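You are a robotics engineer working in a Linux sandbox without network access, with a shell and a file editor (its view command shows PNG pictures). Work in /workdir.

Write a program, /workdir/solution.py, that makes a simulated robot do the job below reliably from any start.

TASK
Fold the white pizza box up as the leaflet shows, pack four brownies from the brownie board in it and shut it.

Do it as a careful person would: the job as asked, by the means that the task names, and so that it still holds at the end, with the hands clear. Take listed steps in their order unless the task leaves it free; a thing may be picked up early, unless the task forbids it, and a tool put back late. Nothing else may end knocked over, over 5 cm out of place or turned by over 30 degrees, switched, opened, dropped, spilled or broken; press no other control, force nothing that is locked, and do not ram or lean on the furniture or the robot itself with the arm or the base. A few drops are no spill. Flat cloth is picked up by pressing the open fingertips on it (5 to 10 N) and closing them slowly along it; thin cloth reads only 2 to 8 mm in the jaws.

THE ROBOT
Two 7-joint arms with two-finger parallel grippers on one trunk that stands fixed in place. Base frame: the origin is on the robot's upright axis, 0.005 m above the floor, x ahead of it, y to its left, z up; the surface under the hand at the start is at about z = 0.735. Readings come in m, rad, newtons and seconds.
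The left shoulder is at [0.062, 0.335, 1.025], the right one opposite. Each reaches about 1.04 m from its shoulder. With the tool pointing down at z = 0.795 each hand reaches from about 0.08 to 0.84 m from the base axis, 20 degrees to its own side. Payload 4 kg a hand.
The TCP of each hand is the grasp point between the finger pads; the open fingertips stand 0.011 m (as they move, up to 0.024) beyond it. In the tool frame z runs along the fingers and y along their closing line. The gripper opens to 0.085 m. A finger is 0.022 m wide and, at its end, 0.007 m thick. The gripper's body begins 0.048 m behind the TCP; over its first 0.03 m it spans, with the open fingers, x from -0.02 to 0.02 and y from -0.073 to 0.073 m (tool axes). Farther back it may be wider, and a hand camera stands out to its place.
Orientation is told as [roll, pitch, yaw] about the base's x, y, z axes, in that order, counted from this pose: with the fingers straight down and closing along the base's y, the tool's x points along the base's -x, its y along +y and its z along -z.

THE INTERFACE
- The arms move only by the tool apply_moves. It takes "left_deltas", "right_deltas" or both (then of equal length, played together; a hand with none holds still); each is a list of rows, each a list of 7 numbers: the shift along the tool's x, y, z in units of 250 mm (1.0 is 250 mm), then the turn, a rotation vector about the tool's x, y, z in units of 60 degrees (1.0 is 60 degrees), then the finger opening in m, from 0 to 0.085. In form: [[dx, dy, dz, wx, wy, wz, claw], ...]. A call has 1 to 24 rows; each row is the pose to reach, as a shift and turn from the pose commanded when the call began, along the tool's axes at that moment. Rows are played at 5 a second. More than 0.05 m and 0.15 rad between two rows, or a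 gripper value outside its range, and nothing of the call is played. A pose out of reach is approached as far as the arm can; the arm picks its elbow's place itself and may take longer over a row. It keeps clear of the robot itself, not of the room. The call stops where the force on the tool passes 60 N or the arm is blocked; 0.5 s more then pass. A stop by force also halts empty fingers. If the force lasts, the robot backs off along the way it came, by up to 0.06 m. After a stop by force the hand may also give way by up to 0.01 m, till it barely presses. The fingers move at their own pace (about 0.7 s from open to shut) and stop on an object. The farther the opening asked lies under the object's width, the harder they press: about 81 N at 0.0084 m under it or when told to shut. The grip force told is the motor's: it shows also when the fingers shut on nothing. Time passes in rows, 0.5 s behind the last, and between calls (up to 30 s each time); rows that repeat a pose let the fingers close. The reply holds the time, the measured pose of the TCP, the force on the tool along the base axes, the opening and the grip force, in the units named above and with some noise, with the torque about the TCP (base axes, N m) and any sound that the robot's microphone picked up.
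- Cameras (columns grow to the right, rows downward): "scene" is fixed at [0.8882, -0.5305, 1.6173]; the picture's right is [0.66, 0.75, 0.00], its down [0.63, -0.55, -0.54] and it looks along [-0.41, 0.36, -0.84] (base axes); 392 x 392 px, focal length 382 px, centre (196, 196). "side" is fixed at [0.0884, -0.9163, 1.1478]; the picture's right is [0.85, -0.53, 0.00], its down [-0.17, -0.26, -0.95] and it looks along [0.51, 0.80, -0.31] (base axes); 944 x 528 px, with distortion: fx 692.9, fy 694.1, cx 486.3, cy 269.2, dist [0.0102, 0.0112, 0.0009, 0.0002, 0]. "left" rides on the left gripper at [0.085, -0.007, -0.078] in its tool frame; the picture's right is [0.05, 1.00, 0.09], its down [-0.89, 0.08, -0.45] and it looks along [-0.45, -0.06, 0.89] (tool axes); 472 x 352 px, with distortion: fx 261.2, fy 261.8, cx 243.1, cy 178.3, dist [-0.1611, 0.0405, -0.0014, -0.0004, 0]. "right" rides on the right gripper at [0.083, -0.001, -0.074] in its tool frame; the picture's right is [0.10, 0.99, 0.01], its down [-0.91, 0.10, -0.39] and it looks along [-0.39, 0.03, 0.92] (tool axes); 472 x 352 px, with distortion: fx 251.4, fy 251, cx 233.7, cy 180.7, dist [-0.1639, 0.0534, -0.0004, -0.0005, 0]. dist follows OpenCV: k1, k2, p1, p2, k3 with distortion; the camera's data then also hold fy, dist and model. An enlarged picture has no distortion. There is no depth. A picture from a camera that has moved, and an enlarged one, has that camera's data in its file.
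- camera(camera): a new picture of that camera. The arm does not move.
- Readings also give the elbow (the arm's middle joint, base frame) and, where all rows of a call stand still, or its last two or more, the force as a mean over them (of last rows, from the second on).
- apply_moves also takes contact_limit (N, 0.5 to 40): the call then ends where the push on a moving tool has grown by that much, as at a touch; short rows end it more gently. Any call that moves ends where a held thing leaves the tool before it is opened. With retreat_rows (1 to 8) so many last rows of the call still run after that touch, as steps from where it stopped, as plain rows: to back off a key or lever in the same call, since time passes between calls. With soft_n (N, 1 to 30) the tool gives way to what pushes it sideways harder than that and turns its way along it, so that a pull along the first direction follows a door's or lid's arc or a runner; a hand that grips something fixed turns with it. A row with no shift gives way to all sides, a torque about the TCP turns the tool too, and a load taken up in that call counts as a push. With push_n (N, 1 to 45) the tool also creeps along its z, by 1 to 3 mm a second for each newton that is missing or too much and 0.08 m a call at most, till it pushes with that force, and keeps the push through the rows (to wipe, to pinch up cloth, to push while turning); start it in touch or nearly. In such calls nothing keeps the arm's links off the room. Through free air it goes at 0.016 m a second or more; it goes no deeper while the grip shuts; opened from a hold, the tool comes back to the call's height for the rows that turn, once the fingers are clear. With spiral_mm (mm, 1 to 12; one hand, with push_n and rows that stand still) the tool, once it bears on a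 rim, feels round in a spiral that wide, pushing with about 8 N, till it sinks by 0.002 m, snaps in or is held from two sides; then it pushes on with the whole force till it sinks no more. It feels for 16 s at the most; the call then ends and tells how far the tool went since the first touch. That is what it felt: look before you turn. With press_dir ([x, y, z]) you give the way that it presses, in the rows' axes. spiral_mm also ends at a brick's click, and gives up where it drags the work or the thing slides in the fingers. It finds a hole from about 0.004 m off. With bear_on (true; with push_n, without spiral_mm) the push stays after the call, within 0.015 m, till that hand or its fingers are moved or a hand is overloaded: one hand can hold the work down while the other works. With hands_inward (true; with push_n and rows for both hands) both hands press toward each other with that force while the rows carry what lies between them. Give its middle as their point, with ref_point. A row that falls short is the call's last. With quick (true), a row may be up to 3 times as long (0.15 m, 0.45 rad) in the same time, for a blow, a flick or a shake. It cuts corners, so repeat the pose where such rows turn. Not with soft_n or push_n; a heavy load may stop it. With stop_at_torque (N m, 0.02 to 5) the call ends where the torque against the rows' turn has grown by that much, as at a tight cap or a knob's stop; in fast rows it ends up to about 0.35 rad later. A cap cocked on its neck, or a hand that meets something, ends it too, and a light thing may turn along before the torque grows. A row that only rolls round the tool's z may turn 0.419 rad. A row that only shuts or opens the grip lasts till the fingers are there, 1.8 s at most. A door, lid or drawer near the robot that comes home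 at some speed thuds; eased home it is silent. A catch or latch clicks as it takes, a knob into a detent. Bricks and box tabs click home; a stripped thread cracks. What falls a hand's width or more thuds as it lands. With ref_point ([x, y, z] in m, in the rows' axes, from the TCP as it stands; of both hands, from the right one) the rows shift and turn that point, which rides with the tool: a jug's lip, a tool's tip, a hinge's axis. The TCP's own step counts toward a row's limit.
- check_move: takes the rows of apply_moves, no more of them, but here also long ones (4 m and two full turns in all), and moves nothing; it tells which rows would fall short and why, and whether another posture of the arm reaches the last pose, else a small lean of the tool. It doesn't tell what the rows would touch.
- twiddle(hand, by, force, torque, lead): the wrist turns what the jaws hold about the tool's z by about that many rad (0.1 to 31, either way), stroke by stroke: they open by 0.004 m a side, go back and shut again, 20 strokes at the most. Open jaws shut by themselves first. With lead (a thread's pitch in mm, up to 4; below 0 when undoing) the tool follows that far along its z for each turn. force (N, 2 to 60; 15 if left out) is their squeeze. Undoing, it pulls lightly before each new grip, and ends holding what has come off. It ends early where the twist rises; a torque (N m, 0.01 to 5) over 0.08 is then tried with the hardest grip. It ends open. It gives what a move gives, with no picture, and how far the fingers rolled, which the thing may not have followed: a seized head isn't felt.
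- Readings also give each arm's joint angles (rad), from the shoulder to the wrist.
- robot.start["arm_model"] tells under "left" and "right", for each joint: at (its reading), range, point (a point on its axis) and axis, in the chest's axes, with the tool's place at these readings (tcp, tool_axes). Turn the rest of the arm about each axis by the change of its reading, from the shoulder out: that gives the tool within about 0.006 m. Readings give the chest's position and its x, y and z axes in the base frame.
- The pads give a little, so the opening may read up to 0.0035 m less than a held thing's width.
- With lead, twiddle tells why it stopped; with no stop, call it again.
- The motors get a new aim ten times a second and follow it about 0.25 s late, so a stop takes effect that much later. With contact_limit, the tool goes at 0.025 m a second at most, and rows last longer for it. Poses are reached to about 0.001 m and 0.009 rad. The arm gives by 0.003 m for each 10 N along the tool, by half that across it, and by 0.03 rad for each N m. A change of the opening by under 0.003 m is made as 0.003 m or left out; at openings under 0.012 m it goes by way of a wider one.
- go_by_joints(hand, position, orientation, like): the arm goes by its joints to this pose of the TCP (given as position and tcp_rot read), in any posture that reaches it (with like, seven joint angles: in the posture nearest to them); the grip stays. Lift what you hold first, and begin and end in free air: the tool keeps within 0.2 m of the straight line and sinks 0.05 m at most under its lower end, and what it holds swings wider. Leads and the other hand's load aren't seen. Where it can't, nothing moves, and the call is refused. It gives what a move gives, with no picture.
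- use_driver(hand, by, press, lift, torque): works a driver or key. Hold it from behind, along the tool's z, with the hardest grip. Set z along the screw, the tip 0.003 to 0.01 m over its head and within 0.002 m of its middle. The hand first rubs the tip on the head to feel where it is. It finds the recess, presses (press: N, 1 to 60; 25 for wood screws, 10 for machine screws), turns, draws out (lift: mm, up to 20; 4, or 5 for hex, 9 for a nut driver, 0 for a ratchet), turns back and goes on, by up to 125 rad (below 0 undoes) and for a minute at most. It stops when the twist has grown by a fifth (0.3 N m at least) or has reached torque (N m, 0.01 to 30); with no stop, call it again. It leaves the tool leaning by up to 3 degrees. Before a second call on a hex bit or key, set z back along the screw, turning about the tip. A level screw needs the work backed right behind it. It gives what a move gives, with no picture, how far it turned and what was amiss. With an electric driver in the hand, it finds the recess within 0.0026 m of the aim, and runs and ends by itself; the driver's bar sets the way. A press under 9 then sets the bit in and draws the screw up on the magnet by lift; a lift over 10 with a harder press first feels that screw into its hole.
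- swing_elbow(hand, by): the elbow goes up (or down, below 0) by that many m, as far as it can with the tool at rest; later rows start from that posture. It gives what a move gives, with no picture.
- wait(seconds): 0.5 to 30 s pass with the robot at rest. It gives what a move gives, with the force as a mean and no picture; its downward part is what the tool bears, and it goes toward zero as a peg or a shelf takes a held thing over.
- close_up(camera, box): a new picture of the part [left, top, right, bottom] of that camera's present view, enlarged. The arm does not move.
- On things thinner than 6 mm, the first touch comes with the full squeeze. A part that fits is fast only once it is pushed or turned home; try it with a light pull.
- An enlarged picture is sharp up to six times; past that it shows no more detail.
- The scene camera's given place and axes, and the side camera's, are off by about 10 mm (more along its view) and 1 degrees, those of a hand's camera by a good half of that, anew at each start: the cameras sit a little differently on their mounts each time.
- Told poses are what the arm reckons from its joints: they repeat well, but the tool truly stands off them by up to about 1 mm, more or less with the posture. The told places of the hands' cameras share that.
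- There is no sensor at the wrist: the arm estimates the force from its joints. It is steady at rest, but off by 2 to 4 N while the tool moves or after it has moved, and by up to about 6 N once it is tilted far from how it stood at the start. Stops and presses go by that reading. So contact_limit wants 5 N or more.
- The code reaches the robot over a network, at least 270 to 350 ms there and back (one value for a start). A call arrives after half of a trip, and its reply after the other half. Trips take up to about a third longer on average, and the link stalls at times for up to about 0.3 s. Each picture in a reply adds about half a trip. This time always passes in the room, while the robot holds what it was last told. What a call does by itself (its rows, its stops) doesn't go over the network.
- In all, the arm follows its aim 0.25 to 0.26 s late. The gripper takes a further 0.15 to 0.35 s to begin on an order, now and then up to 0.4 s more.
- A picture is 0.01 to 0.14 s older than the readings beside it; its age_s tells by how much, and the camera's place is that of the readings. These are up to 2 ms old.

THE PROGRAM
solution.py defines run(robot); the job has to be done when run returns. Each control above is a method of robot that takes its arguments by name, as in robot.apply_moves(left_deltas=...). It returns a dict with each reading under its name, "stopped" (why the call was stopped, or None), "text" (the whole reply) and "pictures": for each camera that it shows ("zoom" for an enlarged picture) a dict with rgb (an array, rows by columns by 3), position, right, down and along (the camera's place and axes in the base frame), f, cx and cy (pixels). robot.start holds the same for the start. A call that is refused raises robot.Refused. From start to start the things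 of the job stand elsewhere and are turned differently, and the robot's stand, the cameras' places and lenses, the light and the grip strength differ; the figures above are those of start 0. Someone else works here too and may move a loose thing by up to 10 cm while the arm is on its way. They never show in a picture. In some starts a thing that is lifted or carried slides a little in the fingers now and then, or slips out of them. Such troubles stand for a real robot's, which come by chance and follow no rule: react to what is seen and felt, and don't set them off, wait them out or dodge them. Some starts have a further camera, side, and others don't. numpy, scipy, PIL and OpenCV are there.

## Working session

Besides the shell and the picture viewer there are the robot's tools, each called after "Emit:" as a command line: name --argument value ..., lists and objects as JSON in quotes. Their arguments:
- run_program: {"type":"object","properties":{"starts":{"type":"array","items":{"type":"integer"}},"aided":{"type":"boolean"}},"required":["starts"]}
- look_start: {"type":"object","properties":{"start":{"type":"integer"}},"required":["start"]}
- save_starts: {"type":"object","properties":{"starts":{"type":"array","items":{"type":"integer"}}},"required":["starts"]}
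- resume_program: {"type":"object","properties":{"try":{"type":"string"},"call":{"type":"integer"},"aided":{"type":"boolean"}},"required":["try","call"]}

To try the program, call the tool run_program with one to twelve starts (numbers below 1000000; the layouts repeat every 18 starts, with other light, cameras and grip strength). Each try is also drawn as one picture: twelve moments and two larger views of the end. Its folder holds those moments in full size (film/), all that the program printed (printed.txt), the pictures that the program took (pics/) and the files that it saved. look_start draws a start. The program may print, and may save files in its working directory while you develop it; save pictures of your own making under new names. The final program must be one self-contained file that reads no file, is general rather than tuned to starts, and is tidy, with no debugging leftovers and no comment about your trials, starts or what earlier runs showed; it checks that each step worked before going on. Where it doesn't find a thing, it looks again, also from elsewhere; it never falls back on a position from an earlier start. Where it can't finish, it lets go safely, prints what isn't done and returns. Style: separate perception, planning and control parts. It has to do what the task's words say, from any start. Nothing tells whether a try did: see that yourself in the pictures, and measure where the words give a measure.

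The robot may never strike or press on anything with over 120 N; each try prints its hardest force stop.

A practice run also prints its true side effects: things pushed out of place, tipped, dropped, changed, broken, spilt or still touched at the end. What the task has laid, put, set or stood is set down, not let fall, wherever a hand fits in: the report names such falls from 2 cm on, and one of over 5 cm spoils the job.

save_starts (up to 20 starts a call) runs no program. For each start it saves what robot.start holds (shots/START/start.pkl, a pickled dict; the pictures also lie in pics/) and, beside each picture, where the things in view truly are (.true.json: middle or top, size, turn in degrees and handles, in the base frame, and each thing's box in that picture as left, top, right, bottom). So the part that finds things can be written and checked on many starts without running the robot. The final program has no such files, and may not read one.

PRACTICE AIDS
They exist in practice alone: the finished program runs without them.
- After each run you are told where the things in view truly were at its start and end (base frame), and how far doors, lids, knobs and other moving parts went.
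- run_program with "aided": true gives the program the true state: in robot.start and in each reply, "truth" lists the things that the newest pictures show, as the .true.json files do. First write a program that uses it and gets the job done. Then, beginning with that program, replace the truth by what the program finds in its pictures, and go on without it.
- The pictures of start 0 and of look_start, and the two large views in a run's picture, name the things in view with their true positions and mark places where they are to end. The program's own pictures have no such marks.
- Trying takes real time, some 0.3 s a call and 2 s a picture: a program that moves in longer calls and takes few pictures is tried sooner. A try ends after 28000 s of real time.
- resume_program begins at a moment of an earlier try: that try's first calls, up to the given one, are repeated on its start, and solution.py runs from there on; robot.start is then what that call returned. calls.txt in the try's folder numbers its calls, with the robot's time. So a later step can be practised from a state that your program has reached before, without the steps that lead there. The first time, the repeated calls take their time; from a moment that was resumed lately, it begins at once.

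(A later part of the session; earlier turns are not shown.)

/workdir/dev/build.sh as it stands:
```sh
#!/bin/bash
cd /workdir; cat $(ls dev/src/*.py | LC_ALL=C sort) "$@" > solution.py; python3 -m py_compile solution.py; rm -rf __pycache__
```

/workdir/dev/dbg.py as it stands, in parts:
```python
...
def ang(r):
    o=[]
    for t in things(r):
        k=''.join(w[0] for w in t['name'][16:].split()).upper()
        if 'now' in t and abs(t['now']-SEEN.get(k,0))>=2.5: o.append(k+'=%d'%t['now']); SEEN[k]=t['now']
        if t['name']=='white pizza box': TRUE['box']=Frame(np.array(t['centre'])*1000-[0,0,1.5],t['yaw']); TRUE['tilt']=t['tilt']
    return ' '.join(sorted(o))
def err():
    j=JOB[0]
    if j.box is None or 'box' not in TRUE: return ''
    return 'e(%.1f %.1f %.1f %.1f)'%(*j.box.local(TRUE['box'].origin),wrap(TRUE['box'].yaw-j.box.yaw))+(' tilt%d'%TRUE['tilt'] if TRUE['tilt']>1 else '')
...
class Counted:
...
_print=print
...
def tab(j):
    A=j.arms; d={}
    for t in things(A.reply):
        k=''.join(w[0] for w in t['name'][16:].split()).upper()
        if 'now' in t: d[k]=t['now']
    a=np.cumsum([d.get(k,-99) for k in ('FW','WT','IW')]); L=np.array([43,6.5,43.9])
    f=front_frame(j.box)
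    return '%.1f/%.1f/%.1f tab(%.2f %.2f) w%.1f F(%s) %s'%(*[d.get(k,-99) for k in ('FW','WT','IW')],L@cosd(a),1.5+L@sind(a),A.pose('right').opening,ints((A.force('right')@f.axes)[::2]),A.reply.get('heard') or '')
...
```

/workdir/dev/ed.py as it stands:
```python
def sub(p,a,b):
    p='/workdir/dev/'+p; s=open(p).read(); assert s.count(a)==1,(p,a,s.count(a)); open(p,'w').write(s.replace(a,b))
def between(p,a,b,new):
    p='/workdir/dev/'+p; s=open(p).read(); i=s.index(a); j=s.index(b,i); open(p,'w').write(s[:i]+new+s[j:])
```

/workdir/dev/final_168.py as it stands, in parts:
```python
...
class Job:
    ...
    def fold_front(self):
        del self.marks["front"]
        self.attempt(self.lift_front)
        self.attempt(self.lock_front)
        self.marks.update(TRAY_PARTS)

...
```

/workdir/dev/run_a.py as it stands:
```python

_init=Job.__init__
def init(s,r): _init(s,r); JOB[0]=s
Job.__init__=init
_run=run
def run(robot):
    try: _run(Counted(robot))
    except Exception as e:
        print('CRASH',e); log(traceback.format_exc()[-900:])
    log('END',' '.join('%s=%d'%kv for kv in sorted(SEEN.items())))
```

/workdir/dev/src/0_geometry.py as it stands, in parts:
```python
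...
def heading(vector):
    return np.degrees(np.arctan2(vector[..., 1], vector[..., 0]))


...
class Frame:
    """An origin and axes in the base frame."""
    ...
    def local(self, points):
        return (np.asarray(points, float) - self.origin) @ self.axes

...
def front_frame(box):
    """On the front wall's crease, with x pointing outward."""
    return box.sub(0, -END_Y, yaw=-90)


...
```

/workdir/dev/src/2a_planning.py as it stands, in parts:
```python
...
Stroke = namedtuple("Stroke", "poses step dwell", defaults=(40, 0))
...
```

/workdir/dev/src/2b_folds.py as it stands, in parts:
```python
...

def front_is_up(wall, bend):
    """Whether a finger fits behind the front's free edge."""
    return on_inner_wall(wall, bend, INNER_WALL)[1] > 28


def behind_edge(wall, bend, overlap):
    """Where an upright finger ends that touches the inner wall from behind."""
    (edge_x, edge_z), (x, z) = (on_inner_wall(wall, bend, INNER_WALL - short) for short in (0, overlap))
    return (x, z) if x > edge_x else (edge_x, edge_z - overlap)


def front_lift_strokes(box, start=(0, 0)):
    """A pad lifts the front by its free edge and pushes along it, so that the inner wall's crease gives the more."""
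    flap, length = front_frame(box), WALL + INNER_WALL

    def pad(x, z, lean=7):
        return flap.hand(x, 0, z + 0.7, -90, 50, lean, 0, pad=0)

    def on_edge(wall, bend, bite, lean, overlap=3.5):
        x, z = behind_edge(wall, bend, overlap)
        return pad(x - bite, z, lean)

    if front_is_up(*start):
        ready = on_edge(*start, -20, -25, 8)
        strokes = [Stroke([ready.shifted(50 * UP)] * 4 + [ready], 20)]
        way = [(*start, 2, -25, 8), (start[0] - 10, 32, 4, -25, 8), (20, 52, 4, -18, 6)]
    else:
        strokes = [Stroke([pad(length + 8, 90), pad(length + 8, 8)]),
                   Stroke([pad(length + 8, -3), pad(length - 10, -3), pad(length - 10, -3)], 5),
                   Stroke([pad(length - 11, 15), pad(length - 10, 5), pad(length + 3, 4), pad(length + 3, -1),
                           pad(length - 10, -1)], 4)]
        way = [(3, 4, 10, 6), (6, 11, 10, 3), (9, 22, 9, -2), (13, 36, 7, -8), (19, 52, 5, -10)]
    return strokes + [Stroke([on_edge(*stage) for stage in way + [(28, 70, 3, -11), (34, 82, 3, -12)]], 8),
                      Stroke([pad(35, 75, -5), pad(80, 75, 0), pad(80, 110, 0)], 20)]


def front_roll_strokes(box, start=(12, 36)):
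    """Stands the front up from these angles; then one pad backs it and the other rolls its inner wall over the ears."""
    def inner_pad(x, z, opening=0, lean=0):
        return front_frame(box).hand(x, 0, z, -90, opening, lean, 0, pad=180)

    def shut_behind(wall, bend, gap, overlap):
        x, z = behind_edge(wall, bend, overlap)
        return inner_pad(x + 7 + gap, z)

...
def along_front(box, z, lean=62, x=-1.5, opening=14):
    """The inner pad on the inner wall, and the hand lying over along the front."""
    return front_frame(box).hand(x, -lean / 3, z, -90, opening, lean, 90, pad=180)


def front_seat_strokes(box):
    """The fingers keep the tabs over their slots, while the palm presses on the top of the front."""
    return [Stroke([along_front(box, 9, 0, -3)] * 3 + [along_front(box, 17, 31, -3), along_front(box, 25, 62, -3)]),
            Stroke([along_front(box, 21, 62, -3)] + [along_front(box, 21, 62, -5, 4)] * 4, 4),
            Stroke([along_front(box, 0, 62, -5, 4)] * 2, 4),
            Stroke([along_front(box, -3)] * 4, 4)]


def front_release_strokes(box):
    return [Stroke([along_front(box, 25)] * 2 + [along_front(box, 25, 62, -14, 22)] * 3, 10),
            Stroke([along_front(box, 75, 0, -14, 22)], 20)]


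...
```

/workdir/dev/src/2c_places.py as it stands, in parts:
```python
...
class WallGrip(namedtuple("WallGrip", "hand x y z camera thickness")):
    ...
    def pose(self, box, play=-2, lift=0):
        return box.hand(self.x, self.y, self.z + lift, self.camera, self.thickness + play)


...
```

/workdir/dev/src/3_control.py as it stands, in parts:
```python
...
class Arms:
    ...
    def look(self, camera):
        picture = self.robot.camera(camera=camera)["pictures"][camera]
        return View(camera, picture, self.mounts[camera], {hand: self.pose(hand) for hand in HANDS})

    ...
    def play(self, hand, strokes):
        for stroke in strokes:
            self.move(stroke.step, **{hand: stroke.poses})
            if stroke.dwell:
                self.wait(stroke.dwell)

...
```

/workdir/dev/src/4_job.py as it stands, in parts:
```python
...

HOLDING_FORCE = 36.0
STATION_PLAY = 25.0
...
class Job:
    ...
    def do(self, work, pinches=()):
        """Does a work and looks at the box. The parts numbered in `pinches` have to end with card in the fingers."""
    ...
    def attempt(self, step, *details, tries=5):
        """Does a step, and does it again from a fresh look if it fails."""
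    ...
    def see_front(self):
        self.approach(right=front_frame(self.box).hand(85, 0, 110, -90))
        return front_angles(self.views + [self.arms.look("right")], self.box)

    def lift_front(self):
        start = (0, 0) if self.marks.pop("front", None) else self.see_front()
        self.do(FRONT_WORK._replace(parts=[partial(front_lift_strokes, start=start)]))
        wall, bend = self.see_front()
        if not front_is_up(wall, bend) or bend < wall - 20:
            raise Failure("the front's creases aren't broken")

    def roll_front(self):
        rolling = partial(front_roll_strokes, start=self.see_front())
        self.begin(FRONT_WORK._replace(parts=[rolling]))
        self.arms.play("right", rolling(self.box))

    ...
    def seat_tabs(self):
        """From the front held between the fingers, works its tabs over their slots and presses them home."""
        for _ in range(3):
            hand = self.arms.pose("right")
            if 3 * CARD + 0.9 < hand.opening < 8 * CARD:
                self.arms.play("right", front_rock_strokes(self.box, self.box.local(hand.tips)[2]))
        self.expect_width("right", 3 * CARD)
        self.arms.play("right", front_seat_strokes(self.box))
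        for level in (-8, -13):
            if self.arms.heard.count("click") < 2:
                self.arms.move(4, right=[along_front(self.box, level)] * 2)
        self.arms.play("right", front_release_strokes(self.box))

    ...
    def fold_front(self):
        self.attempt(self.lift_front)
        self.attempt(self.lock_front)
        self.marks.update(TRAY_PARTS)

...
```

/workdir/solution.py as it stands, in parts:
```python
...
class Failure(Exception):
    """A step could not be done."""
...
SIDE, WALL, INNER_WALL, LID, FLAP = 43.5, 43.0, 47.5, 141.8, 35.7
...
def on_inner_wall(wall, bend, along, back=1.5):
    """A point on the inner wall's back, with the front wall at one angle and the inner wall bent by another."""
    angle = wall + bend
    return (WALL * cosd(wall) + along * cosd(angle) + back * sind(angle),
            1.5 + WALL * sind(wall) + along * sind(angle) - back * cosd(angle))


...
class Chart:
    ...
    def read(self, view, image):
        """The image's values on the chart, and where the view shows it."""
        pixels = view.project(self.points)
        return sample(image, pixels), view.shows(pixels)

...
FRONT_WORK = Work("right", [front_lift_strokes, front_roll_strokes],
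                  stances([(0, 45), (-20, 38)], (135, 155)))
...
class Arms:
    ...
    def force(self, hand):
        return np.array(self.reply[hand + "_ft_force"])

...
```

```bash
cd /workdir; python3 - <<'E'
exec(open('dev/ed.py').read())
old=open('dev/final_168.py').read()
between('src/2b_folds.py','def front_lift_strokes(box, start','def front_roll_strokes',old[old.index('def front_lift_strokes'):old.index('def front_roll_strokes')])
between('src/2b_folds.py','def front_is_up','def behind_edge','')
between('src/4_job.py','    def lift_front(self):','    def roll_front','''    def lift_front(self):
        self.do(FRONT_WORK._replace(parts=[front_lift_strokes]))
        if on_inner_wall(*self.see_front(), INNER_WALL)[1] < 28:
            raise Failure("the front's edge doesn't stay up")

''')
sub('src/4_job.py','''        self.attempt(self.lift_front)
''','''        del self.marks["front"]
        self.attempt(self.lift_front)
''')
E
dev/build.sh; diff solution.py dev/final_168.py | grep -c '^[<>]'; for r in runs/152_start* runs/169_start* runs/142_start*; do echo -n "${r#runs/}: "; grep -h "tab(\|click" $r/log.txt | tail -4 | sed -E 's/.*(z-?[0-9]+) ([-0-9./]+) tab\(([^)]*)\) w[0-9.]+ F\(([^)]*)\).*/\1 \2 (\3) F\4/; s/ +! c[0-9]+ //' | tr '\n' '|' | cut -c1-200; echo; done
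```

```text
75
152_start100: z7 89.9/71.5/108.7 (-6.01 2.67) F-6,0|click, click|z18 90.6/90.2/88.9 (-7.18 0.51) F-2,38|z74 89.3/89.4/89.7 (-7.20 0.76) F-2,1|

152_start101: z8 89.9/70.6/109.6 (-5.98 2.77) F-6,0|click, click|z18 90.6/90.7/88.3 (-7.26 0.45) F-1,37|z75 89.3/89.5/89.5 (-7.28 0.75) F-1,0|

152_start102: z7 89.9/72.2/108.1 (-5.96 2.60) F-1,1|click, click|z19 89.7/90.2/88.9 (-7.19 0.62) F1,36|z74 89.3/89.0/90.0 (-7.27 0.81) F3,0|

152_start103: z12 90.0/70.3/109.9 (-5.97 2.79) F-1,7|click, click|z20 89.7/90.6/89.3 (-6.58 0.57) F-3,41|z74 89.3/89.9/89.2 (-7.20 0.70) F0,-1|

152_start104: z10 90.0/69.2/110.9 (-6.00 2.91) F2,-7|z21 89.7/69.9/108.3 (-7.48 2.89) F-4,40|z74 89.7/69.7/108.2 (-7.70 2.92) F0,0|PRINT c311 Stopped: the tabs haven't clicked in. Not done: locking the front wall, 

152_start105: z10 90.0/69.7/110.5 (-5.94 2.86) F-3,6|click, click|z19 89.7/90.6/88.8 (-6.96 0.57) F0,41|z72 89.3/90.1/89.0 (-7.20 0.68) F0,0|

152_start86: z8 89.9/70.9/109.2 (-6.06 2.74) F-3,2|click, click|z19 89.6/91.4/89.0 (-6.20 0.49) F1,41|z73 89.3/90.3/88.8 (-7.20 0.66) F1,1|

152_start92: z8 89.9/72.1/108.1 (-6.03 2.61) F-3,-1|click, click|z21 89.4/90.8/89.8 (-6.05 0.57) F-3,35|z75 89.3/89.3/89.7 (-7.28 0.77) F-3,-1|

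152_start96: z8 89.9/70.5/109.6 (-6.05 2.78) F-4,1|click, click|z19 89.4/91.4/89.1 (-6.13 0.51) F2,37|z73 89.3/89.9/89.2 (-7.20 0.70) F0,1|

152_start97: z10 89.7/76.0/104.4 (-6.00 2.20) F-2,-4|click, click|z18 89.4/94.4/85.2 (-6.80 0.17) F-1,42|z74 89.3/93.1/86.0 (-7.19 0.34) F-1,-2|

152_start98: z7 11.7/35.8/0.1 (76.10 47.43) F0,0|z7 11.7/35.8/0.3 (75.99 47.53) F-1,-1|z7 11.8/35.8/0.2 (75.96 47.61) F-1,0|z8 12.0/35.8/0.2 (75.80 47.88) F1,-1|

152_start99: z10 90.0/73.3/107.0 (-6.00 2.47) F3,-5|click, click|z20 89.7/90.0/89.1 (-7.19 0.64) F-4,35|z74 89.3/88.6/90.5 (-7.20 0.85) F0,-1|

169_start113: z21 90.0/70.2/109.9 (-6.04 2.80) F-3,0|click, click|z19 89.2/92.3/86.7 (-7.28 0.45) F-7,38|z73 89.3/90.9/88.2 (-7.20 0.59) F-2,-1|

169_start117: z7 89.8/74.4/106.0 (-5.95 2.37) F-3,0|click, click|z20 89.3/92.3/86.7 (-7.27 0.43) F-7,39|z73 89.3/90.7/88.3 (-7.28 0.62) F-1,0|

142_start84: z8 89.9/72.0/108.3 (-5.95 2.62) F-5,2|click, click|z19 89.4/91.3/88.4 (-6.74 0.52) F-2,39|z74 89.3/90.1/88.9 (-7.28 0.68) F0,0|

142_start85: z8 89.9/71.4/108.7 (-6.08 2.68) F-4,5|click, click|z19 89.5/92.2/88.3 (-6.12 0.41) F-1,46|z72 89.3/91.1/88.0 (-7.20 0.57) F0,1|

142_start86: z9 89.9/71.8/108.4 (-6.02 2.64) F-3,2|click, click|z19 89.6/91.1/88.7 (-6.66 0.52) F1,39|z73 89.3/90.2/88.8 (-7.28 0.67) F0,0|

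142_start87: z15 89.8/73.2/107.1 (-5.99 2.50) F0,-4|click, click|z19 89.8/90.3/88.7 (-7.27 0.60) F-1,36|z73 89.3/89.0/90.1 (-7.20 0.81) F0,0|

142_start88: z7 89.9/71.4/108.8 (-6.01 2.68) F-4,0|click, click|z19 89.7/90.5/89.2 (-6.73 0.58) F-5,39|z73 89.3/89.5/89.6 (-7.20 0.75) F0,-1|

142_start89: z6 89.9/70.6/109.6 (-5.98 2.77) F1,-7|click, click|z20 89.7/89.6/89.5 (-7.19 0.69) F0,35|z76 89.3/88.2/90.8 (-7.27 0.90) F0,-1|

142_start90: z10 90.0/73.0/107.3 (-5.99 2.50) F0,-5|click, click|z19 89.7/90.2/89.5 (-6.73 0.61) F0,38|z73 89.3/88.9/90.1 (-7.27 0.82) F2,1|

142_start91: z8 89.8/72.6/107.7 (-5.97 2.57) F-4,3|click, click|z19 89.6/90.8/88.3 (-7.20 0.56) F-1,36|z74 89.3/89.7/89.3 (-7.28 0.73) F1,0|

142_start92: z7 89.8/72.7/107.5 (-6.05 2.55) F-4,0|click, click|z21 89.4/91.7/88.9 (-6.05 0.47) F-4,40|z73 89.3/90.3/88.7 (-7.28 0.66) F-2,-1|

142_start93: z12 90.0/69.1/111.0 (-6.00 2.92) F-1,-4|click, click|z19 89.8/90.2/89.3 (-6.89 0.60) F0,38|z73 89.3/89.1/89.9 (-7.27 0.80) F-1,0|

142_start94: z7 89.9/71.8/108.4 (-6.02 2.64) F-5,0|click, click|z19 89.7/90.7/88.3 (-7.27 0.57) F0,36|z73 89.3/89.3/89.7 (-7.28 0.77) F0,0|

142_start95: z7 89.9/71.7/108.6 (-5.94 2.65) F-4,1|click, click|z19 89.6/90.6/88.7 (-7.04 0.58) F-2,41|z74 89.3/89.6/89.5 (-7.20 0.74) F-1,1|
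```

```bash
cd /workdir; for s in 110 116; do awk '$1>135 && $1<200 {printf "%s:%d%s ", $1,$2,substr($4,1,1)}' runs/168_start$s/calls.txt; echo; cat runs/168_start$s/printed.txt; done; head -c 400 runs/168_start110/calls.txt
```

```text
136:317a 137:321a 138:322c 139:323c 140:325a 141:326c 142:327a 143:327c 144:332a 145:332c 146:333c 147:335a 148:336a 149:338a 150:340a 151:345a 152:349a 153:350a 154:352a 155:354a 156:355a 157:357a 158:358a 159:360a 160:361a 161:363a 162:364a 163:366a 164:368a 165:369a 166:371a 167:372a 168:374a 169:375a 170:377a 171:379a 172:381a 173:384a 174:386a 175:388a 176:390a 177:393a 178:396a 179:398a 180:401a 181:406a 182:406c 183:407c 184:411a 185:412a 186:414a 187:420a 188:421a 189:423a 190:425a 191:427a 192:427c 193:428c 194:434a 195:435a 196:436c 197:436c 198:438a 199:440a 
The box is folded, packed and shut.
136:316a 137:319a 138:324a 139:324c 140:324c 141:328a 142:328c 143:330a 144:331c 145:335a 146:335c 147:336c 148:337a 149:339a 150:341a 151:343a 152:348a 153:351a 154:353a 155:355a 156:357a 157:358a 158:359a 159:361a 160:362a 161:364a 162:365a 163:366a 164:368a 165:370a 166:371a 167:374a 168:375a 169:376a 170:379a 171:382a 172:384a 173:386a 174:388a 175:390a 176:393a 177:395a 178:397a 179:403a 180:403c 181:403c 182:408a 183:410a 184:412a 185:418a 186:420a 187:421a 188:424a 189:426a 190:427c 191:427c 192:433a 193:435a 194:435c 195:435c 196:437a 197:439a 198:440a 199:443a 
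The box is folded, packed and shut.
1 8.2 s go_by_joints
2 17.4 s go_by_joints
3 19.3 s apply_moves
4 19.6 s camera
5 20.1 s camera
6 22.3 s apply_moves
7 22.7 s camera
8 23.3 s camera
9 26.7 s apply_moves
10 27.1 s camera
11 27.7 s camera
12 33.6 s apply_moves
13 34.0 s camera
14 37.5 s apply_moves
15 37.8 s camera
16 41.2 s apply_moves
17 41.6 s camera
18 45.0 s apply_moves
19 45.3 s camera
20 48.7 s apply_moves
21 49.1 s camera
2
```

```bash
cd /workdir; cat > /tmp/r.py <<'E'
def run(robot):
    j=JOB[0]=Job(Counted(robot)); A=j.arms; A.look("right"); ang(A.reply)
    p=A.pose("right"); T=TRUE["box"]
    j.box=Frame(T.origin-[0,0,0.4],heading(p.axes[:,0])+180)
    q=front_frame(j.box).local(p.tips); j.box=j.box.sub(q[1],-(q[0]+3))
    _print(err(),q,tab(j))
    for s in front_seat_strokes(j.box)+[Stroke([along_front(j.box,l)]*2,4) for l in(-8,-13)]+front_release_strokes(j.box):
        A.play("right",[s]); _print('z%d'%j.box.local(A.pose("right").tips)[2],tab(j))
E
dev/build.sh dev/dbg.py /tmp/r.py
```

```text
(no output)
```

Emit:
resume_program --try "168_start116" --call 171 --aided true

```text
start 116: the program crashed; ended at 392 s after 4 calls; force stops 1, the hardest at 62 N; side effects: treat box is still touched; treat box front is still touched; treat box roll is still touched; treat box inner is still touched; picture: runs/175_start116/film.png
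truly, at the start (base frame, m): white pizza box middle [0.531, 0.191, 0.741], turned -100.0 degrees; brownie middle [0.425, -0.118, 0.764], turned -172.0 degrees; white pizza box inside top [0.533, 0.191, 0.742], turned -100.0 degrees; brownie middle [0.493, -0.177, 0.764], turned -79.0 degrees; brownie middle [0.35, -0.161, 0.764], turned -179.0 degrees; brownie middle [0.416, -0.237, 0.764], turned -153.0 degrees; white pizza box front wall middle [0.434, 0.208, 0.741], turned to -0.0 degrees (shut 90.0, open 0.0); white pizza box right side middle [0.512, 0.084, 0.741], turned to 0.0 degrees (shut 90.0, open 0.0); white pizza box wall top middle [0.41, 0.212, 0.741], turned to -0.0 degrees (shut 90.0, open 0.0); white pizza box back wall middle [0.628, 0.174, 0.741], turned to -0.0 degrees (shut 90.0, open 0.0); white pizza box left side middle [0.55, 0.298, 0.741], turned to 0.0 degrees (shut 90.0, open 0.0); white pizza box right front ear middle [0.414, 0.102, 0.741], turned to -0.0 degrees (shut 90.0, open 0.0); white pizza box inner wall middle [0.386, 0.216, 0.741], turned to 0.0 degrees (shut 90.0, open 0.0); white pizza box right back ear middle [0.609, 0.068, 0.741], turned to 0.0 degrees (shut 90.0, open 0.0); white pizza box left front ear middle [0.451, 0.315, 0.741], turned to -0.0 degrees (shut 90.0, open 0.0); white pizza box left back ear middle [0.646, 0.28, 0.741], turned to 0.0 degrees (shut 90.0, open 0.0)
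truly, at the end (base frame, m): white pizza box middle [0.519, 0.172, 0.741], turned -95.0 degrees; brownie middle [0.425, -0.118, 0.764], turned -172.0 degrees; white pizza box inside top [0.521, 0.172, 0.742], turned -95.0 degrees; brownie middle [0.493, -0.177, 0.764], turned -79.0 degrees; brownie middle [0.35, -0.161, 0.764], turned -179.0 degrees; brownie middle [0.416, -0.237, 0.764], turned -153.0 degrees; white pizza box wall top middle [0.446, 0.178, 0.785], turned to 68.1 degrees (shut 90.0, open 0.0); white pizza box inner wall middle [0.449, 0.178, 0.765], turned to 111.9 degrees (shut 90.0, open 0.0); white pizza box front wall middle [0.443, 0.179, 0.763], turned to 90.1 degrees (shut 90.0, open 0.0); white pizza box left front ear middle [0.451, 0.238, 0.763], turned to 89.6 degrees (shut 90.0, open 0.0); white pizza box back wall middle [0.617, 0.163, 0.741], turned to 0.0 degrees (shut 90.0, open 0.0); white pizza box left back ear middle [0.597, 0.228, 0.763], turned to 92.7 degrees (shut 90.0, open 0.0); white pizza box right back ear middle [0.586, 0.103, 0.763], turned to 92.5 degrees (shut 90.0, open 0.0); white pizza box right front ear middle [0.441, 0.119, 0.763], turned to 89.6 degrees (shut 90.0, open 0.0); white pizza box left side middle [0.527, 0.259, 0.763], turned to 88.1 degrees (shut 90.0, open 0.0); white pizza box right side middle [0.512, 0.085, 0.763], turned to 88.1 degrees (shut 90.0, open 0.0)
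truly, parts that move: white pizza box front wall turns from 90 (shut) to 0 (open) degrees: -0 at the start, -0 to 91.8 on the way, 90.1 at the end; white pizza box right side turns from 90 (shut) to 0 (open) degrees: 0 at the start, 0 to 140.4 on the way, 88.1 at the end; white pizza box wall top turns from 90 (shut) to 0 (open) degrees: -0 at the start, -0 to 72.5 on the way, 68.1 at the end; white pizza box back wall turns from 90 (shut) to 0 (open) degrees: -0 at the start, -0.1 to -0 on the way, 0 at the end; white pizza box left side turns from 90 (shut) to 0 (open) degrees: 0 at the start, 0 to 140.9 on the way, 88.1 at the end; white pizza box right front ear turns from 90 (shut) to 0 (open) degrees: -0 at the start, -12.7 to 142.9 on the way, 89.6 at the end; white pizza box inner wall turns from 90 (shut) to 0 (open) degrees: 0 at the start, 0 to 114.1 on the way, 111.9 at the end; white pizza box right back ear turns from 90 (shut) to 0 (open) degrees: 0 at the start, -12.7 to 171.3 on the way, 92.5 at the end
e(17.1 3.1 0.4 -0.0) [  0.1 -17.1  23.9] 90.2/65.6/114.1 tab(-6.16 3.26) w14.9 F(-8,1) 
z34 90.0/68.1/111.2 tab(-6.57 3.03) w15.2 F(-11,16) 
z34 90.1/68.1/111.9 tab(-6.03 3.01) w9.6 F(-1,25) 
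Traceback (most recent call last):
  File "solution.py", line 2027, in run
    A.play("right",[s]); _print('z%d'%j.box.local(A.pose("right").tips)[2],tab(j))
    ~~~~~~^^^^^^^^^^^^^
  File "solution.py", line 1944, in g
    try: return f(s,*a,**k)
                ~^^^^^^^^^^
  File "solution.py", line 1422, in play
    self.move(stroke.step, **{hand: stroke.poses})
    ~~~~~~~~~^^^^^^^^^^^^^^^^^^^^^^^^^^^^^^^^^^^^^
  File "solution.py", line 1394, in move
    raise Failure("an arm was stopped: %s" % self.reply["stopped"])
<run_path>.Failure: an arm was stopped: stopped in row 7 (right hand): the force on the tool passed its limit at 62 N (the readings are from after the stop); the commanded pose is now the measured one
```

Emit:
resume_program --try "168_start116" --call 170 --aided true

```text
start 116: the program ran to its end; ended at 398 s after 9 calls; force stops 0; side effects: treat box is still touched; picture: runs/176_start116/film.png
truly, at the start (base frame, m): white pizza box middle [0.531, 0.191, 0.741], turned -100.0 degrees; brownie middle [0.425, -0.118, 0.764], turned -172.0 degrees; white pizza box inside top [0.533, 0.191, 0.742], turned -100.0 degrees; brownie middle [0.493, -0.177, 0.764], turned -79.0 degrees; brownie middle [0.35, -0.161, 0.764], turned -179.0 degrees; brownie middle [0.416, -0.237, 0.764], turned -153.0 degrees; white pizza box front wall middle [0.434, 0.208, 0.741], turned to -0.0 degrees (shut 90.0, open 0.0); white pizza box right side middle [0.512, 0.084, 0.741], turned to 0.0 degrees (shut 90.0, open 0.0); white pizza box wall top middle [0.41, 0.212, 0.741], turned to -0.0 degrees (shut 90.0, open 0.0); white pizza box back wall middle [0.628, 0.174, 0.741], turned to -0.0 degrees (shut 90.0, open 0.0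); white pizza box left side middle [0.55, 0.298, 0.741], turned to 0.0 degrees (shut 90.0, open 0.0); white pizza box right front ear middle [0.414, 0.102, 0.741], turned to -0.0 degrees (shut 90.0, open 0.0); white pizza box inner wall middle [0.386, 0.216, 0.741], turned to 0.0 degrees (shut 90.0, open 0.0); white pizza box right back ear middle [0.609, 0.068, 0.741], turned to 0.0 degrees (shut 90.0, open 0.0); white pizza box left front ear middle [0.451, 0.315, 0.741], turned to -0.0 degrees (shut 90.0, open 0.0); white pizza box left back ear middle [0.646, 0.28, 0.741], turned to 0.0 degrees (shut 90.0, open 0.0)
truly, at the end (base frame, m): white pizza box middle [0.519, 0.172, 0.741], turned -95.0 degrees; brownie middle [0.425, -0.118, 0.764], turned -172.0 degrees; white pizza box inside top [0.521, 0.172, 0.742], turned -95.0 degrees; brownie middle [0.493, -0.177, 0.764], turned -79.0 degrees; brownie middle [0.35, -0.161, 0.764], turned -179.0 degrees; brownie middle [0.416, -0.237, 0.764], turned -153.0 degrees; white pizza box back wall middle [0.617, 0.163, 0.741], turned to 0.0 degrees (shut 90.0, open 0.0); white pizza box wall top middle [0.446, 0.178, 0.784], turned to 89.1 degrees (shut 90.0, open 0.0); white pizza box left back ear middle [0.597, 0.228, 0.763], turned to 92.7 degrees (shut 90.0, open 0.0); white pizza box right back ear middle [0.586, 0.103, 0.763], turned to 92.5 degrees (shut 90.0, open 0.0); white pizza box inner wall middle [0.45, 0.178, 0.763], turned to 90.0 degrees (shut 90.0, open 0.0); white pizza box front wall middle [0.443, 0.178, 0.763], turned to 89.3 degrees (shut 90.0, open 0.0); white pizza box left side middle [0.527, 0.258, 0.763], turned to 89.2 degrees (shut 90.0, open 0.0); white pizza box right front ear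 middle [0.441, 0.119, 0.763], turned to 89.5 degrees (shut 90.0, open 0.0); white pizza box left front ear middle [0.452, 0.238, 0.763], turned to 89.5 degrees (shut 90.0, open 0.0); white pizza box right side middle [0.512, 0.085, 0.763], turned to 89.2 degrees (shut 90.0, open 0.0)
truly, parts that move: white pizza box front wall turns from 90 (shut) to 0 (open) degrees: -0 at the start, -0 to 91.8 on the way, 89.3 at the end; white pizza box right side turns from 90 (shut) to 0 (open) degrees: 0 at the start, 0 to 140.4 on the way, 89.2 at the end; white pizza box wall top turns from 90 (shut) to 0 (open) degrees: -0 at the start, -0 to 90.5 on the way, 89.1 at the end; white pizza box back wall turns from 90 (shut) to 0 (open) degrees: -0 at the start, -0.1 to -0 on the way, 0 at the end; white pizza box left side turns from 90 (shut) to 0 (open) degrees: 0 at the start, 0 to 140.9 on the way, 89.2 at the end; white pizza box right front ear turns from 90 (shut) to 0 (open) degrees: -0 at the start, -12.7 to 142.9 on the way, 89.5 at the end; white pizza box inner wall turns from 90 (shut) to 0 (open) degrees: 0 at the start, 0 to 113.6 on the way, 90 at the end; white pizza box right back ear turns from 90 (shut) to 0 (open) degrees: 0 at the start, -12.7 to 171.3 on the way, 92.5 at the end
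e(-2.5 -0.2 0.4 -0.1) [-3.2  2.5  7.4] 90.0/69.9/110.2 tab(-6.03 2.83) w9.2 F(-1,0) 
z25 90.2/66.3/113.6 tab(-6.03 3.19) w14.9 F(-6,0) 
z23 90.2/66.4/113.5 tab(-6.04 3.18) w9.2 F(-3,8) 
z23 90.1/67.9/112.1 tab(-6.03 3.03) w9.6 F(2,42) 
z19 90.1/84.2/94.8 tab(-7.23 1.25) w14.4 F(-9,38) click, click
z18 89.9/89.1/90.0 tab(-7.19 0.72) w14.4 F(-8,47) 
z18 89.8/90.5/88.9 tab(-6.96 0.57) w14.4 F(-6,54) 
z25 89.3/89.1/90.0 tab(-7.20 0.80) w22.0 F(-2,4) 
z74 89.3/89.1/90.0 tab(-7.20 0.80) w22.0 F(-1,2)
```

```bash
cd /workdir; python3 - <<'E'
exec(open('dev/ed.py').read())
sub('src/4_job.py','''if self.arms.heard.count("click") < 2:''','''if self.arms.heard.count("click") < 2 or self.arms.force("right")[2] < SEATING_FORCE:''')
sub('src/4_job.py','HOLDING_FORCE = 36.0','HOLDING_FORCE, SEATING_FORCE = 36.0, 43.0')
E
dev/build.sh; awk 'length>120' solution.py; dev/build.sh dev/dbg.py dev/run_a.py
```

```text
(no output)
```

Emit:
run_program --starts '[113,118,119,120,121,122,123,124,125,126,127,128]' --aided true

```text
start 113: the program ran to its end; ended at 935 s after 443 calls; force stops 0; side effects: none; picture: runs/177_start113/film.png
truly, at the start (base frame, m): white pizza box middle [0.391, 0.291, 0.751], turned -24.0 degrees; brownie middle [0.406, -0.175, 0.775], turned -176.0 degrees; white pizza box inside top [0.391, 0.293, 0.752], turned -24.0 degrees; brownie middle [0.46, -0.02, 0.775], turned -162.0 degrees; brownie middle [0.385, -0.031, 0.775], turned -108.0 degrees; brownie middle [0.5, -0.121, 0.775], turned -112.0 degrees; brownie board middle [0.446, -0.091, 0.755], turned 107.0 degrees; white pizza box right side middle [0.49, 0.247, 0.751], turned to 0.0 degrees (shut 90.0, open 0.0); white pizza box right back ear middle [0.529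, 0.337, 0.751], turned to 0.0 degrees (shut 90.0, open 0.0); white pizza box back wall middle [0.43, 0.381, 0.751], turned to -0.0 degrees (shut 90.0, open 0.0); white pizza box right front ear middle [0.449, 0.156, 0.751], turned to -0.0 degrees (shut 90.0, open 0.0); white pizza box front wall middle [0.351, 0.201, 0.751], turned to -0.0 degrees (shut 90.0, open 0.0); white pizza box wall top middle [0.341, 0.178, 0.751], turned to -0.0 degrees (shut 90.0, open 0.0); box leaflet middle [0.77, -0.159, 0.882], turned -104.0 degrees; white pizza box right lid wing middle [0.559, 0.429, 0.751], turned to 0.0 degrees (shut 90.0, open 0.0); white pizza box left side middle [0.292, 0.335, 0.751], turned to 0.0 degrees (shut 90.0, open 0.0)
truly, at the end (base frame, m): white pizza box middle [0.467, 0.218, 0.751], turned -19.0 degrees; brownie middle [0.445, 0.266, 0.766], turned -109.0 degrees; white pizza box inside top [0.467, 0.22, 0.752], turned -19.0 degrees; brownie middle [0.511, 0.242, 0.766], turned -109.0 degrees; brownie middle [0.425, 0.207, 0.766], turned -110.0 degrees; brownie middle [0.491, 0.185, 0.766], turned 161.0 degrees; white pizza box left back ear middle [0.432, 0.308, 0.772], turned to 89.4 degrees (shut 90.0, open 0.0); white pizza box back wall middle [0.492, 0.291, 0.772], turned to 87.3 degrees (shut 90.0, open 0.0); white pizza box lid middle [0.469, 0.225, 0.791], turned to 95.2 degrees (shut 90.0, open 0.0); white pizza box right back ear middle [0.55, 0.267, 0.772], turned to 89.4 degrees (shut 90.0, open 0.0); white pizza box left lid wing middle [0.391, 0.25, 0.774], turned to 90.9 degrees (shut 90.0, open 0.0); white pizza box left side middle [0.385, 0.247, 0.772], turned to 89.6 degrees (shut 90.0, open 0.0); brownie board middle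 [0.446, -0.091, 0.755], turned 107.0 degrees; white pizza box right lid wing middle [0.545, 0.196, 0.774], turned to 92.4 degrees (shut 90.0, open 0.0); white pizza box right side middle [0.548, 0.189, 0.772], turned to 89.6 degrees (shut 90.0, open 0.0); white pizza box wall top middle [0.442, 0.149, 0.794], turned to 89.6 degrees (shut 90.0, open 0.0)
truly, parts that move: white pizza box right side turns from 90 (shut) to 0 (open) degrees: 0 at the start, 0 to 134.1 on the way, 89.6 at the end; white pizza box right back ear turns from 90 (shut) to 0 (open) degrees: 0 at the start, 0 to 172 on the way, 89.4 at the end; white pizza box back wall turns from 90 (shut) to 0 (open) degrees: -0 at the start, -0.2 to 88 on the way, 87.3 at the end; white pizza box right front ear turns from 90 (shut) to 0 (open) degrees: -0 at the start, -0.1 to 141.3 on the way, 89.5 at the end; white pizza box front wall turns from 90 (shut) to 0 (open) degrees: -0 at the start, -0 to 91.9 on the way, 89.3 at the end; white pizza box wall top turns from 90 (shut) to 0 (open) degrees: -0 at the start, -0 to 98.8 on the way, 89.6 at the end; white pizza box right lid wing turns from 90 (shut) to 0 (open) degrees: 0 at the start, 0 to 172 on the way, 92.4 at the end; white pizza box left side turns from 90 (shut) to 0 (open) degrees: 0 at the start, 0 to 138.5 on the way, 89.6 at the end
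The box is folded, packed and shut.

start 118: the program ran to its end; ended at 939 s after 417 calls; force stops 0; side effects: none; picture: runs/177_start118/film.png
truly, at the start (base frame, m): white pizza box middle [0.558, 0.07, 0.732], turned -117.0 degrees; brownie middle [0.51, -0.238, 0.757], turned -116.0 degrees; white pizza box inside top [0.56, 0.069, 0.733], turned -117.0 degrees; brownie middle [0.589, -0.336, 0.757], turned 118.0 degrees; brownie middle [0.426, -0.309, 0.757], turned 129.0 degrees; brownie middle [0.483, -0.401, 0.757], turned 131.0 degrees; white pizza box front wall middle [0.471, 0.114, 0.732], turned to -0.0 degrees (shut 90.0, open 0.0); white pizza box wall top middle [0.449, 0.125, 0.732], turned to -0.0 degrees (shut 90.0, open 0.0); white pizza box left side middle [0.607, 0.166, 0.732], turned to 0.0 degrees (shut 90.0, open 0.0); white pizza box inner wall middle [0.427, 0.136, 0.732], turned to 0.0 degrees (shut 90.0, open 0.0); white pizza box left front ear middle [0.518, 0.211, 0.732], turned to -0.0 degrees (shut 90.0, open 0.0); white pizza box right side middle [0.51, -0.027, 0.732], turned to 0.0 degrees (shut 90.0, open 0.0); white pizza box back wall middle [0.646, 0.025, 0.732], turned to -0.0 degrees (shut 90.0, open 0.0); white pizza box right front ear middle [0.42, 0.019, 0.732], turned to -0.0 degrees (shut 90.0, open 0.0); brownie board middle [0.508, -0.313, 0.737], turned 34.0 degrees; white pizza box left back ear middle [0.694, 0.122, 0.732], turned to 0.0 degrees (shut 90.0, open 0.0)
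truly, at the end (base frame, m): white pizza box middle [0.495, 0.094, 0.732], turned -1.0 degrees; brownie middle [0.458, 0.132, 0.747], turned -91.0 degrees; white pizza box inside top [0.495, 0.096, 0.733], turned -1.0 degrees; brownie middle [0.53, 0.13, 0.747], turned 90.0 degrees; brownie middle [0.46, 0.071, 0.747], turned 89.0 degrees; brownie middle [0.529, 0.07, 0.747], turned 89.0 degrees; brownie board middle [0.508, -0.313, 0.737], turned 34.0 degrees; white pizza box back wall middle [0.496, 0.172, 0.753], turned to 87.3 degrees (shut 90.0, open 0.0); white pizza box left back ear middle [0.434, 0.168, 0.753], turned to 89.3 degrees (shut 90.0, open 0.0); white pizza box right back ear middle [0.558, 0.167, 0.753], turned to 89.3 degrees (shut 90.0, open 0.0); white pizza box wall top middle [0.494, 0.02, 0.775], turned to 92.0 degrees (shut 90.0, open 0.0); white pizza box front wall middle [0.494, 0.017, 0.753], turned to 89.3 degrees (shut 90.0, open 0.0); white pizza box inner wall middle [0.494, 0.024, 0.753], turned to 87.1 degrees (shut 90.0, open 0.0); white pizza box left front ear middle [0.435, 0.021, 0.753], turned to 89.5 degrees (shut 90.0, open 0.0); white pizza box right front ear middle [0.554, 0.02, 0.753], turned to 89.5 degrees (shut 90.0, open 0.0); white pizza box lid flap middle [0.494, 0.029, 0.751], turned to 84.1 degrees (shut 90.0, open 0.0)
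truly, parts that move: white pizza box front wall turns from 90 (shut) to 0 (open) degrees: -0 at the start, -0 to 92.4 on the way, 89.3 at the end; white pizza box wall top turns from 90 (shut) to 0 (open) degrees: -0 at the start, -0 to 99 on the way, 92 at the end; white pizza box left side turns from 90 (shut) to 0 (open) degrees: 0 at the start, 0 to 137.2 on the way, 89.6 at the end; white pizza box inner wall turns from 90 (shut) to 0 (open) degrees: 0 at the start, 0 to 108.2 on the way, 87.1 at the end; white pizza box left front ear turns from 90 (shut) to 0 (open) degrees: -0 at the start, -5.8 to 138.6 on the way, 89.5 at the end; white pizza box right side turns from 90 (shut) to 0 (open) degrees: 0 at the start, 0 to 136.2 on the way, 89.6 at the end; white pizza box back wall turns from 90 (shut) to 0 (open) degrees: -0 at the start, -0.1 to 87.3 on the way, 87.3 at the end; white pizza box right front ear turns from 90 (shut) to 0 (open) degrees: -0 at the start, -3.9 to 141.9 on the way, 89.5 at the end
The box is folded, packed and shut.

start 119: the program ran to its end; ended at 922 s after 420 calls; force stops 0; side effects: none; picture: runs/177_start119/film.png
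truly, at the start (base frame, m): white pizza box middle [0.527, 0.032, 0.742], turned 26.0 degrees; brownie middle [0.477, -0.361, 0.766], turned -20.0 degrees; white pizza box inside top [0.526, 0.033, 0.743], turned 26.0 degrees; brownie middle [0.578, -0.209, 0.766], turned -111.0 degrees; brownie middle [0.563, -0.355, 0.766], turned -153.0 degrees; brownie middle [0.473, -0.244, 0.766], turned 117.0 degrees; white pizza box left back ear middle [0.387, 0.073, 0.742], turned to 0.0 degrees (shut 90.0, open 0.0); white pizza box left side middle [0.429, -0.015, 0.742], turned to 0.0 degrees (shut 90.0, open 0.0); white pizza box left lid wing middle [0.354, 0.164, 0.742], turned to 0.0 degrees (shut 90.0, open 0.0); white pizza box back wall middle [0.484, 0.12, 0.742], turned to -0.0 degrees (shut 90.0, open 0.0); white pizza box left front ear middle [0.473, -0.105, 0.742], turned to -0.0 degrees (shut 90.0, open 0.0); white pizza box lid middle [0.444, 0.204, 0.742], turned to 0.0 degrees (shut 90.0, open 0.0); white pizza box front wall middle [0.569, -0.057, 0.742], turned to -0.0 degrees (shut 90.0, open 0.0); brownie board middle [0.518, -0.29, 0.746], turned -174.0 degrees; white pizza box wall top middle [0.58, -0.079, 0.742], turned to -0.0 degrees (shut 90.0, open 0.0); white pizza box inner wall middle [0.591, -0.101, 0.742], turned to 0.0 degrees (shut 90.0, open 0.0)
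truly, at the end (base frame, m): white pizza box middle [0.499, 0.11, 0.742], turned -3.0 degrees; brownie middle [0.465, 0.148, 0.757], turned -93.0 degrees; white pizza box inside top [0.499, 0.111, 0.743], turned -3.0 degrees; brownie middle [0.536, 0.146, 0.757], turned 87.0 degrees; brownie middle [0.463, 0.088, 0.757], turned -3.0 degrees; brownie middle [0.533, 0.084, 0.757], turned 177.0 degrees; brownie board middle [0.518, -0.29, 0.746], turned -174.0 degrees; white pizza box back wall middle [0.503, 0.187, 0.764], turned to 87.3 degrees (shut 90.0, open 0.0); white pizza box left back ear middle [0.44, 0.186, 0.763], turned to 89.4 degrees (shut 90.0, open 0.0); white pizza box right back ear middle [0.565, 0.18, 0.763], turned to 89.4 degrees (shut 90.0, open 0.0); white pizza box wall top middle [0.495, 0.036, 0.785], turned to 90.8 degrees (shut 90.0, open 0.0); white pizza box lid middle [0.499, 0.117, 0.782], turned to 95.4 degrees (shut 90.0, open 0.0); white pizza box front wall middle [0.495, 0.033, 0.764], turned to 89.3 degrees (shut 90.0, open 0.0); white pizza box left lid wing middle [0.418, 0.119, 0.765], turned to 91.5 degrees (shut 90.0, open 0.0); white pizza box inner wall middle [0.495, 0.04, 0.764], turned to 88.2 degrees (shut 90.0, open 0.0); white pizza box right front ear middle [0.554, 0.033, 0.764], turned to 89.5 degrees (shut 90.0, open 0.0)
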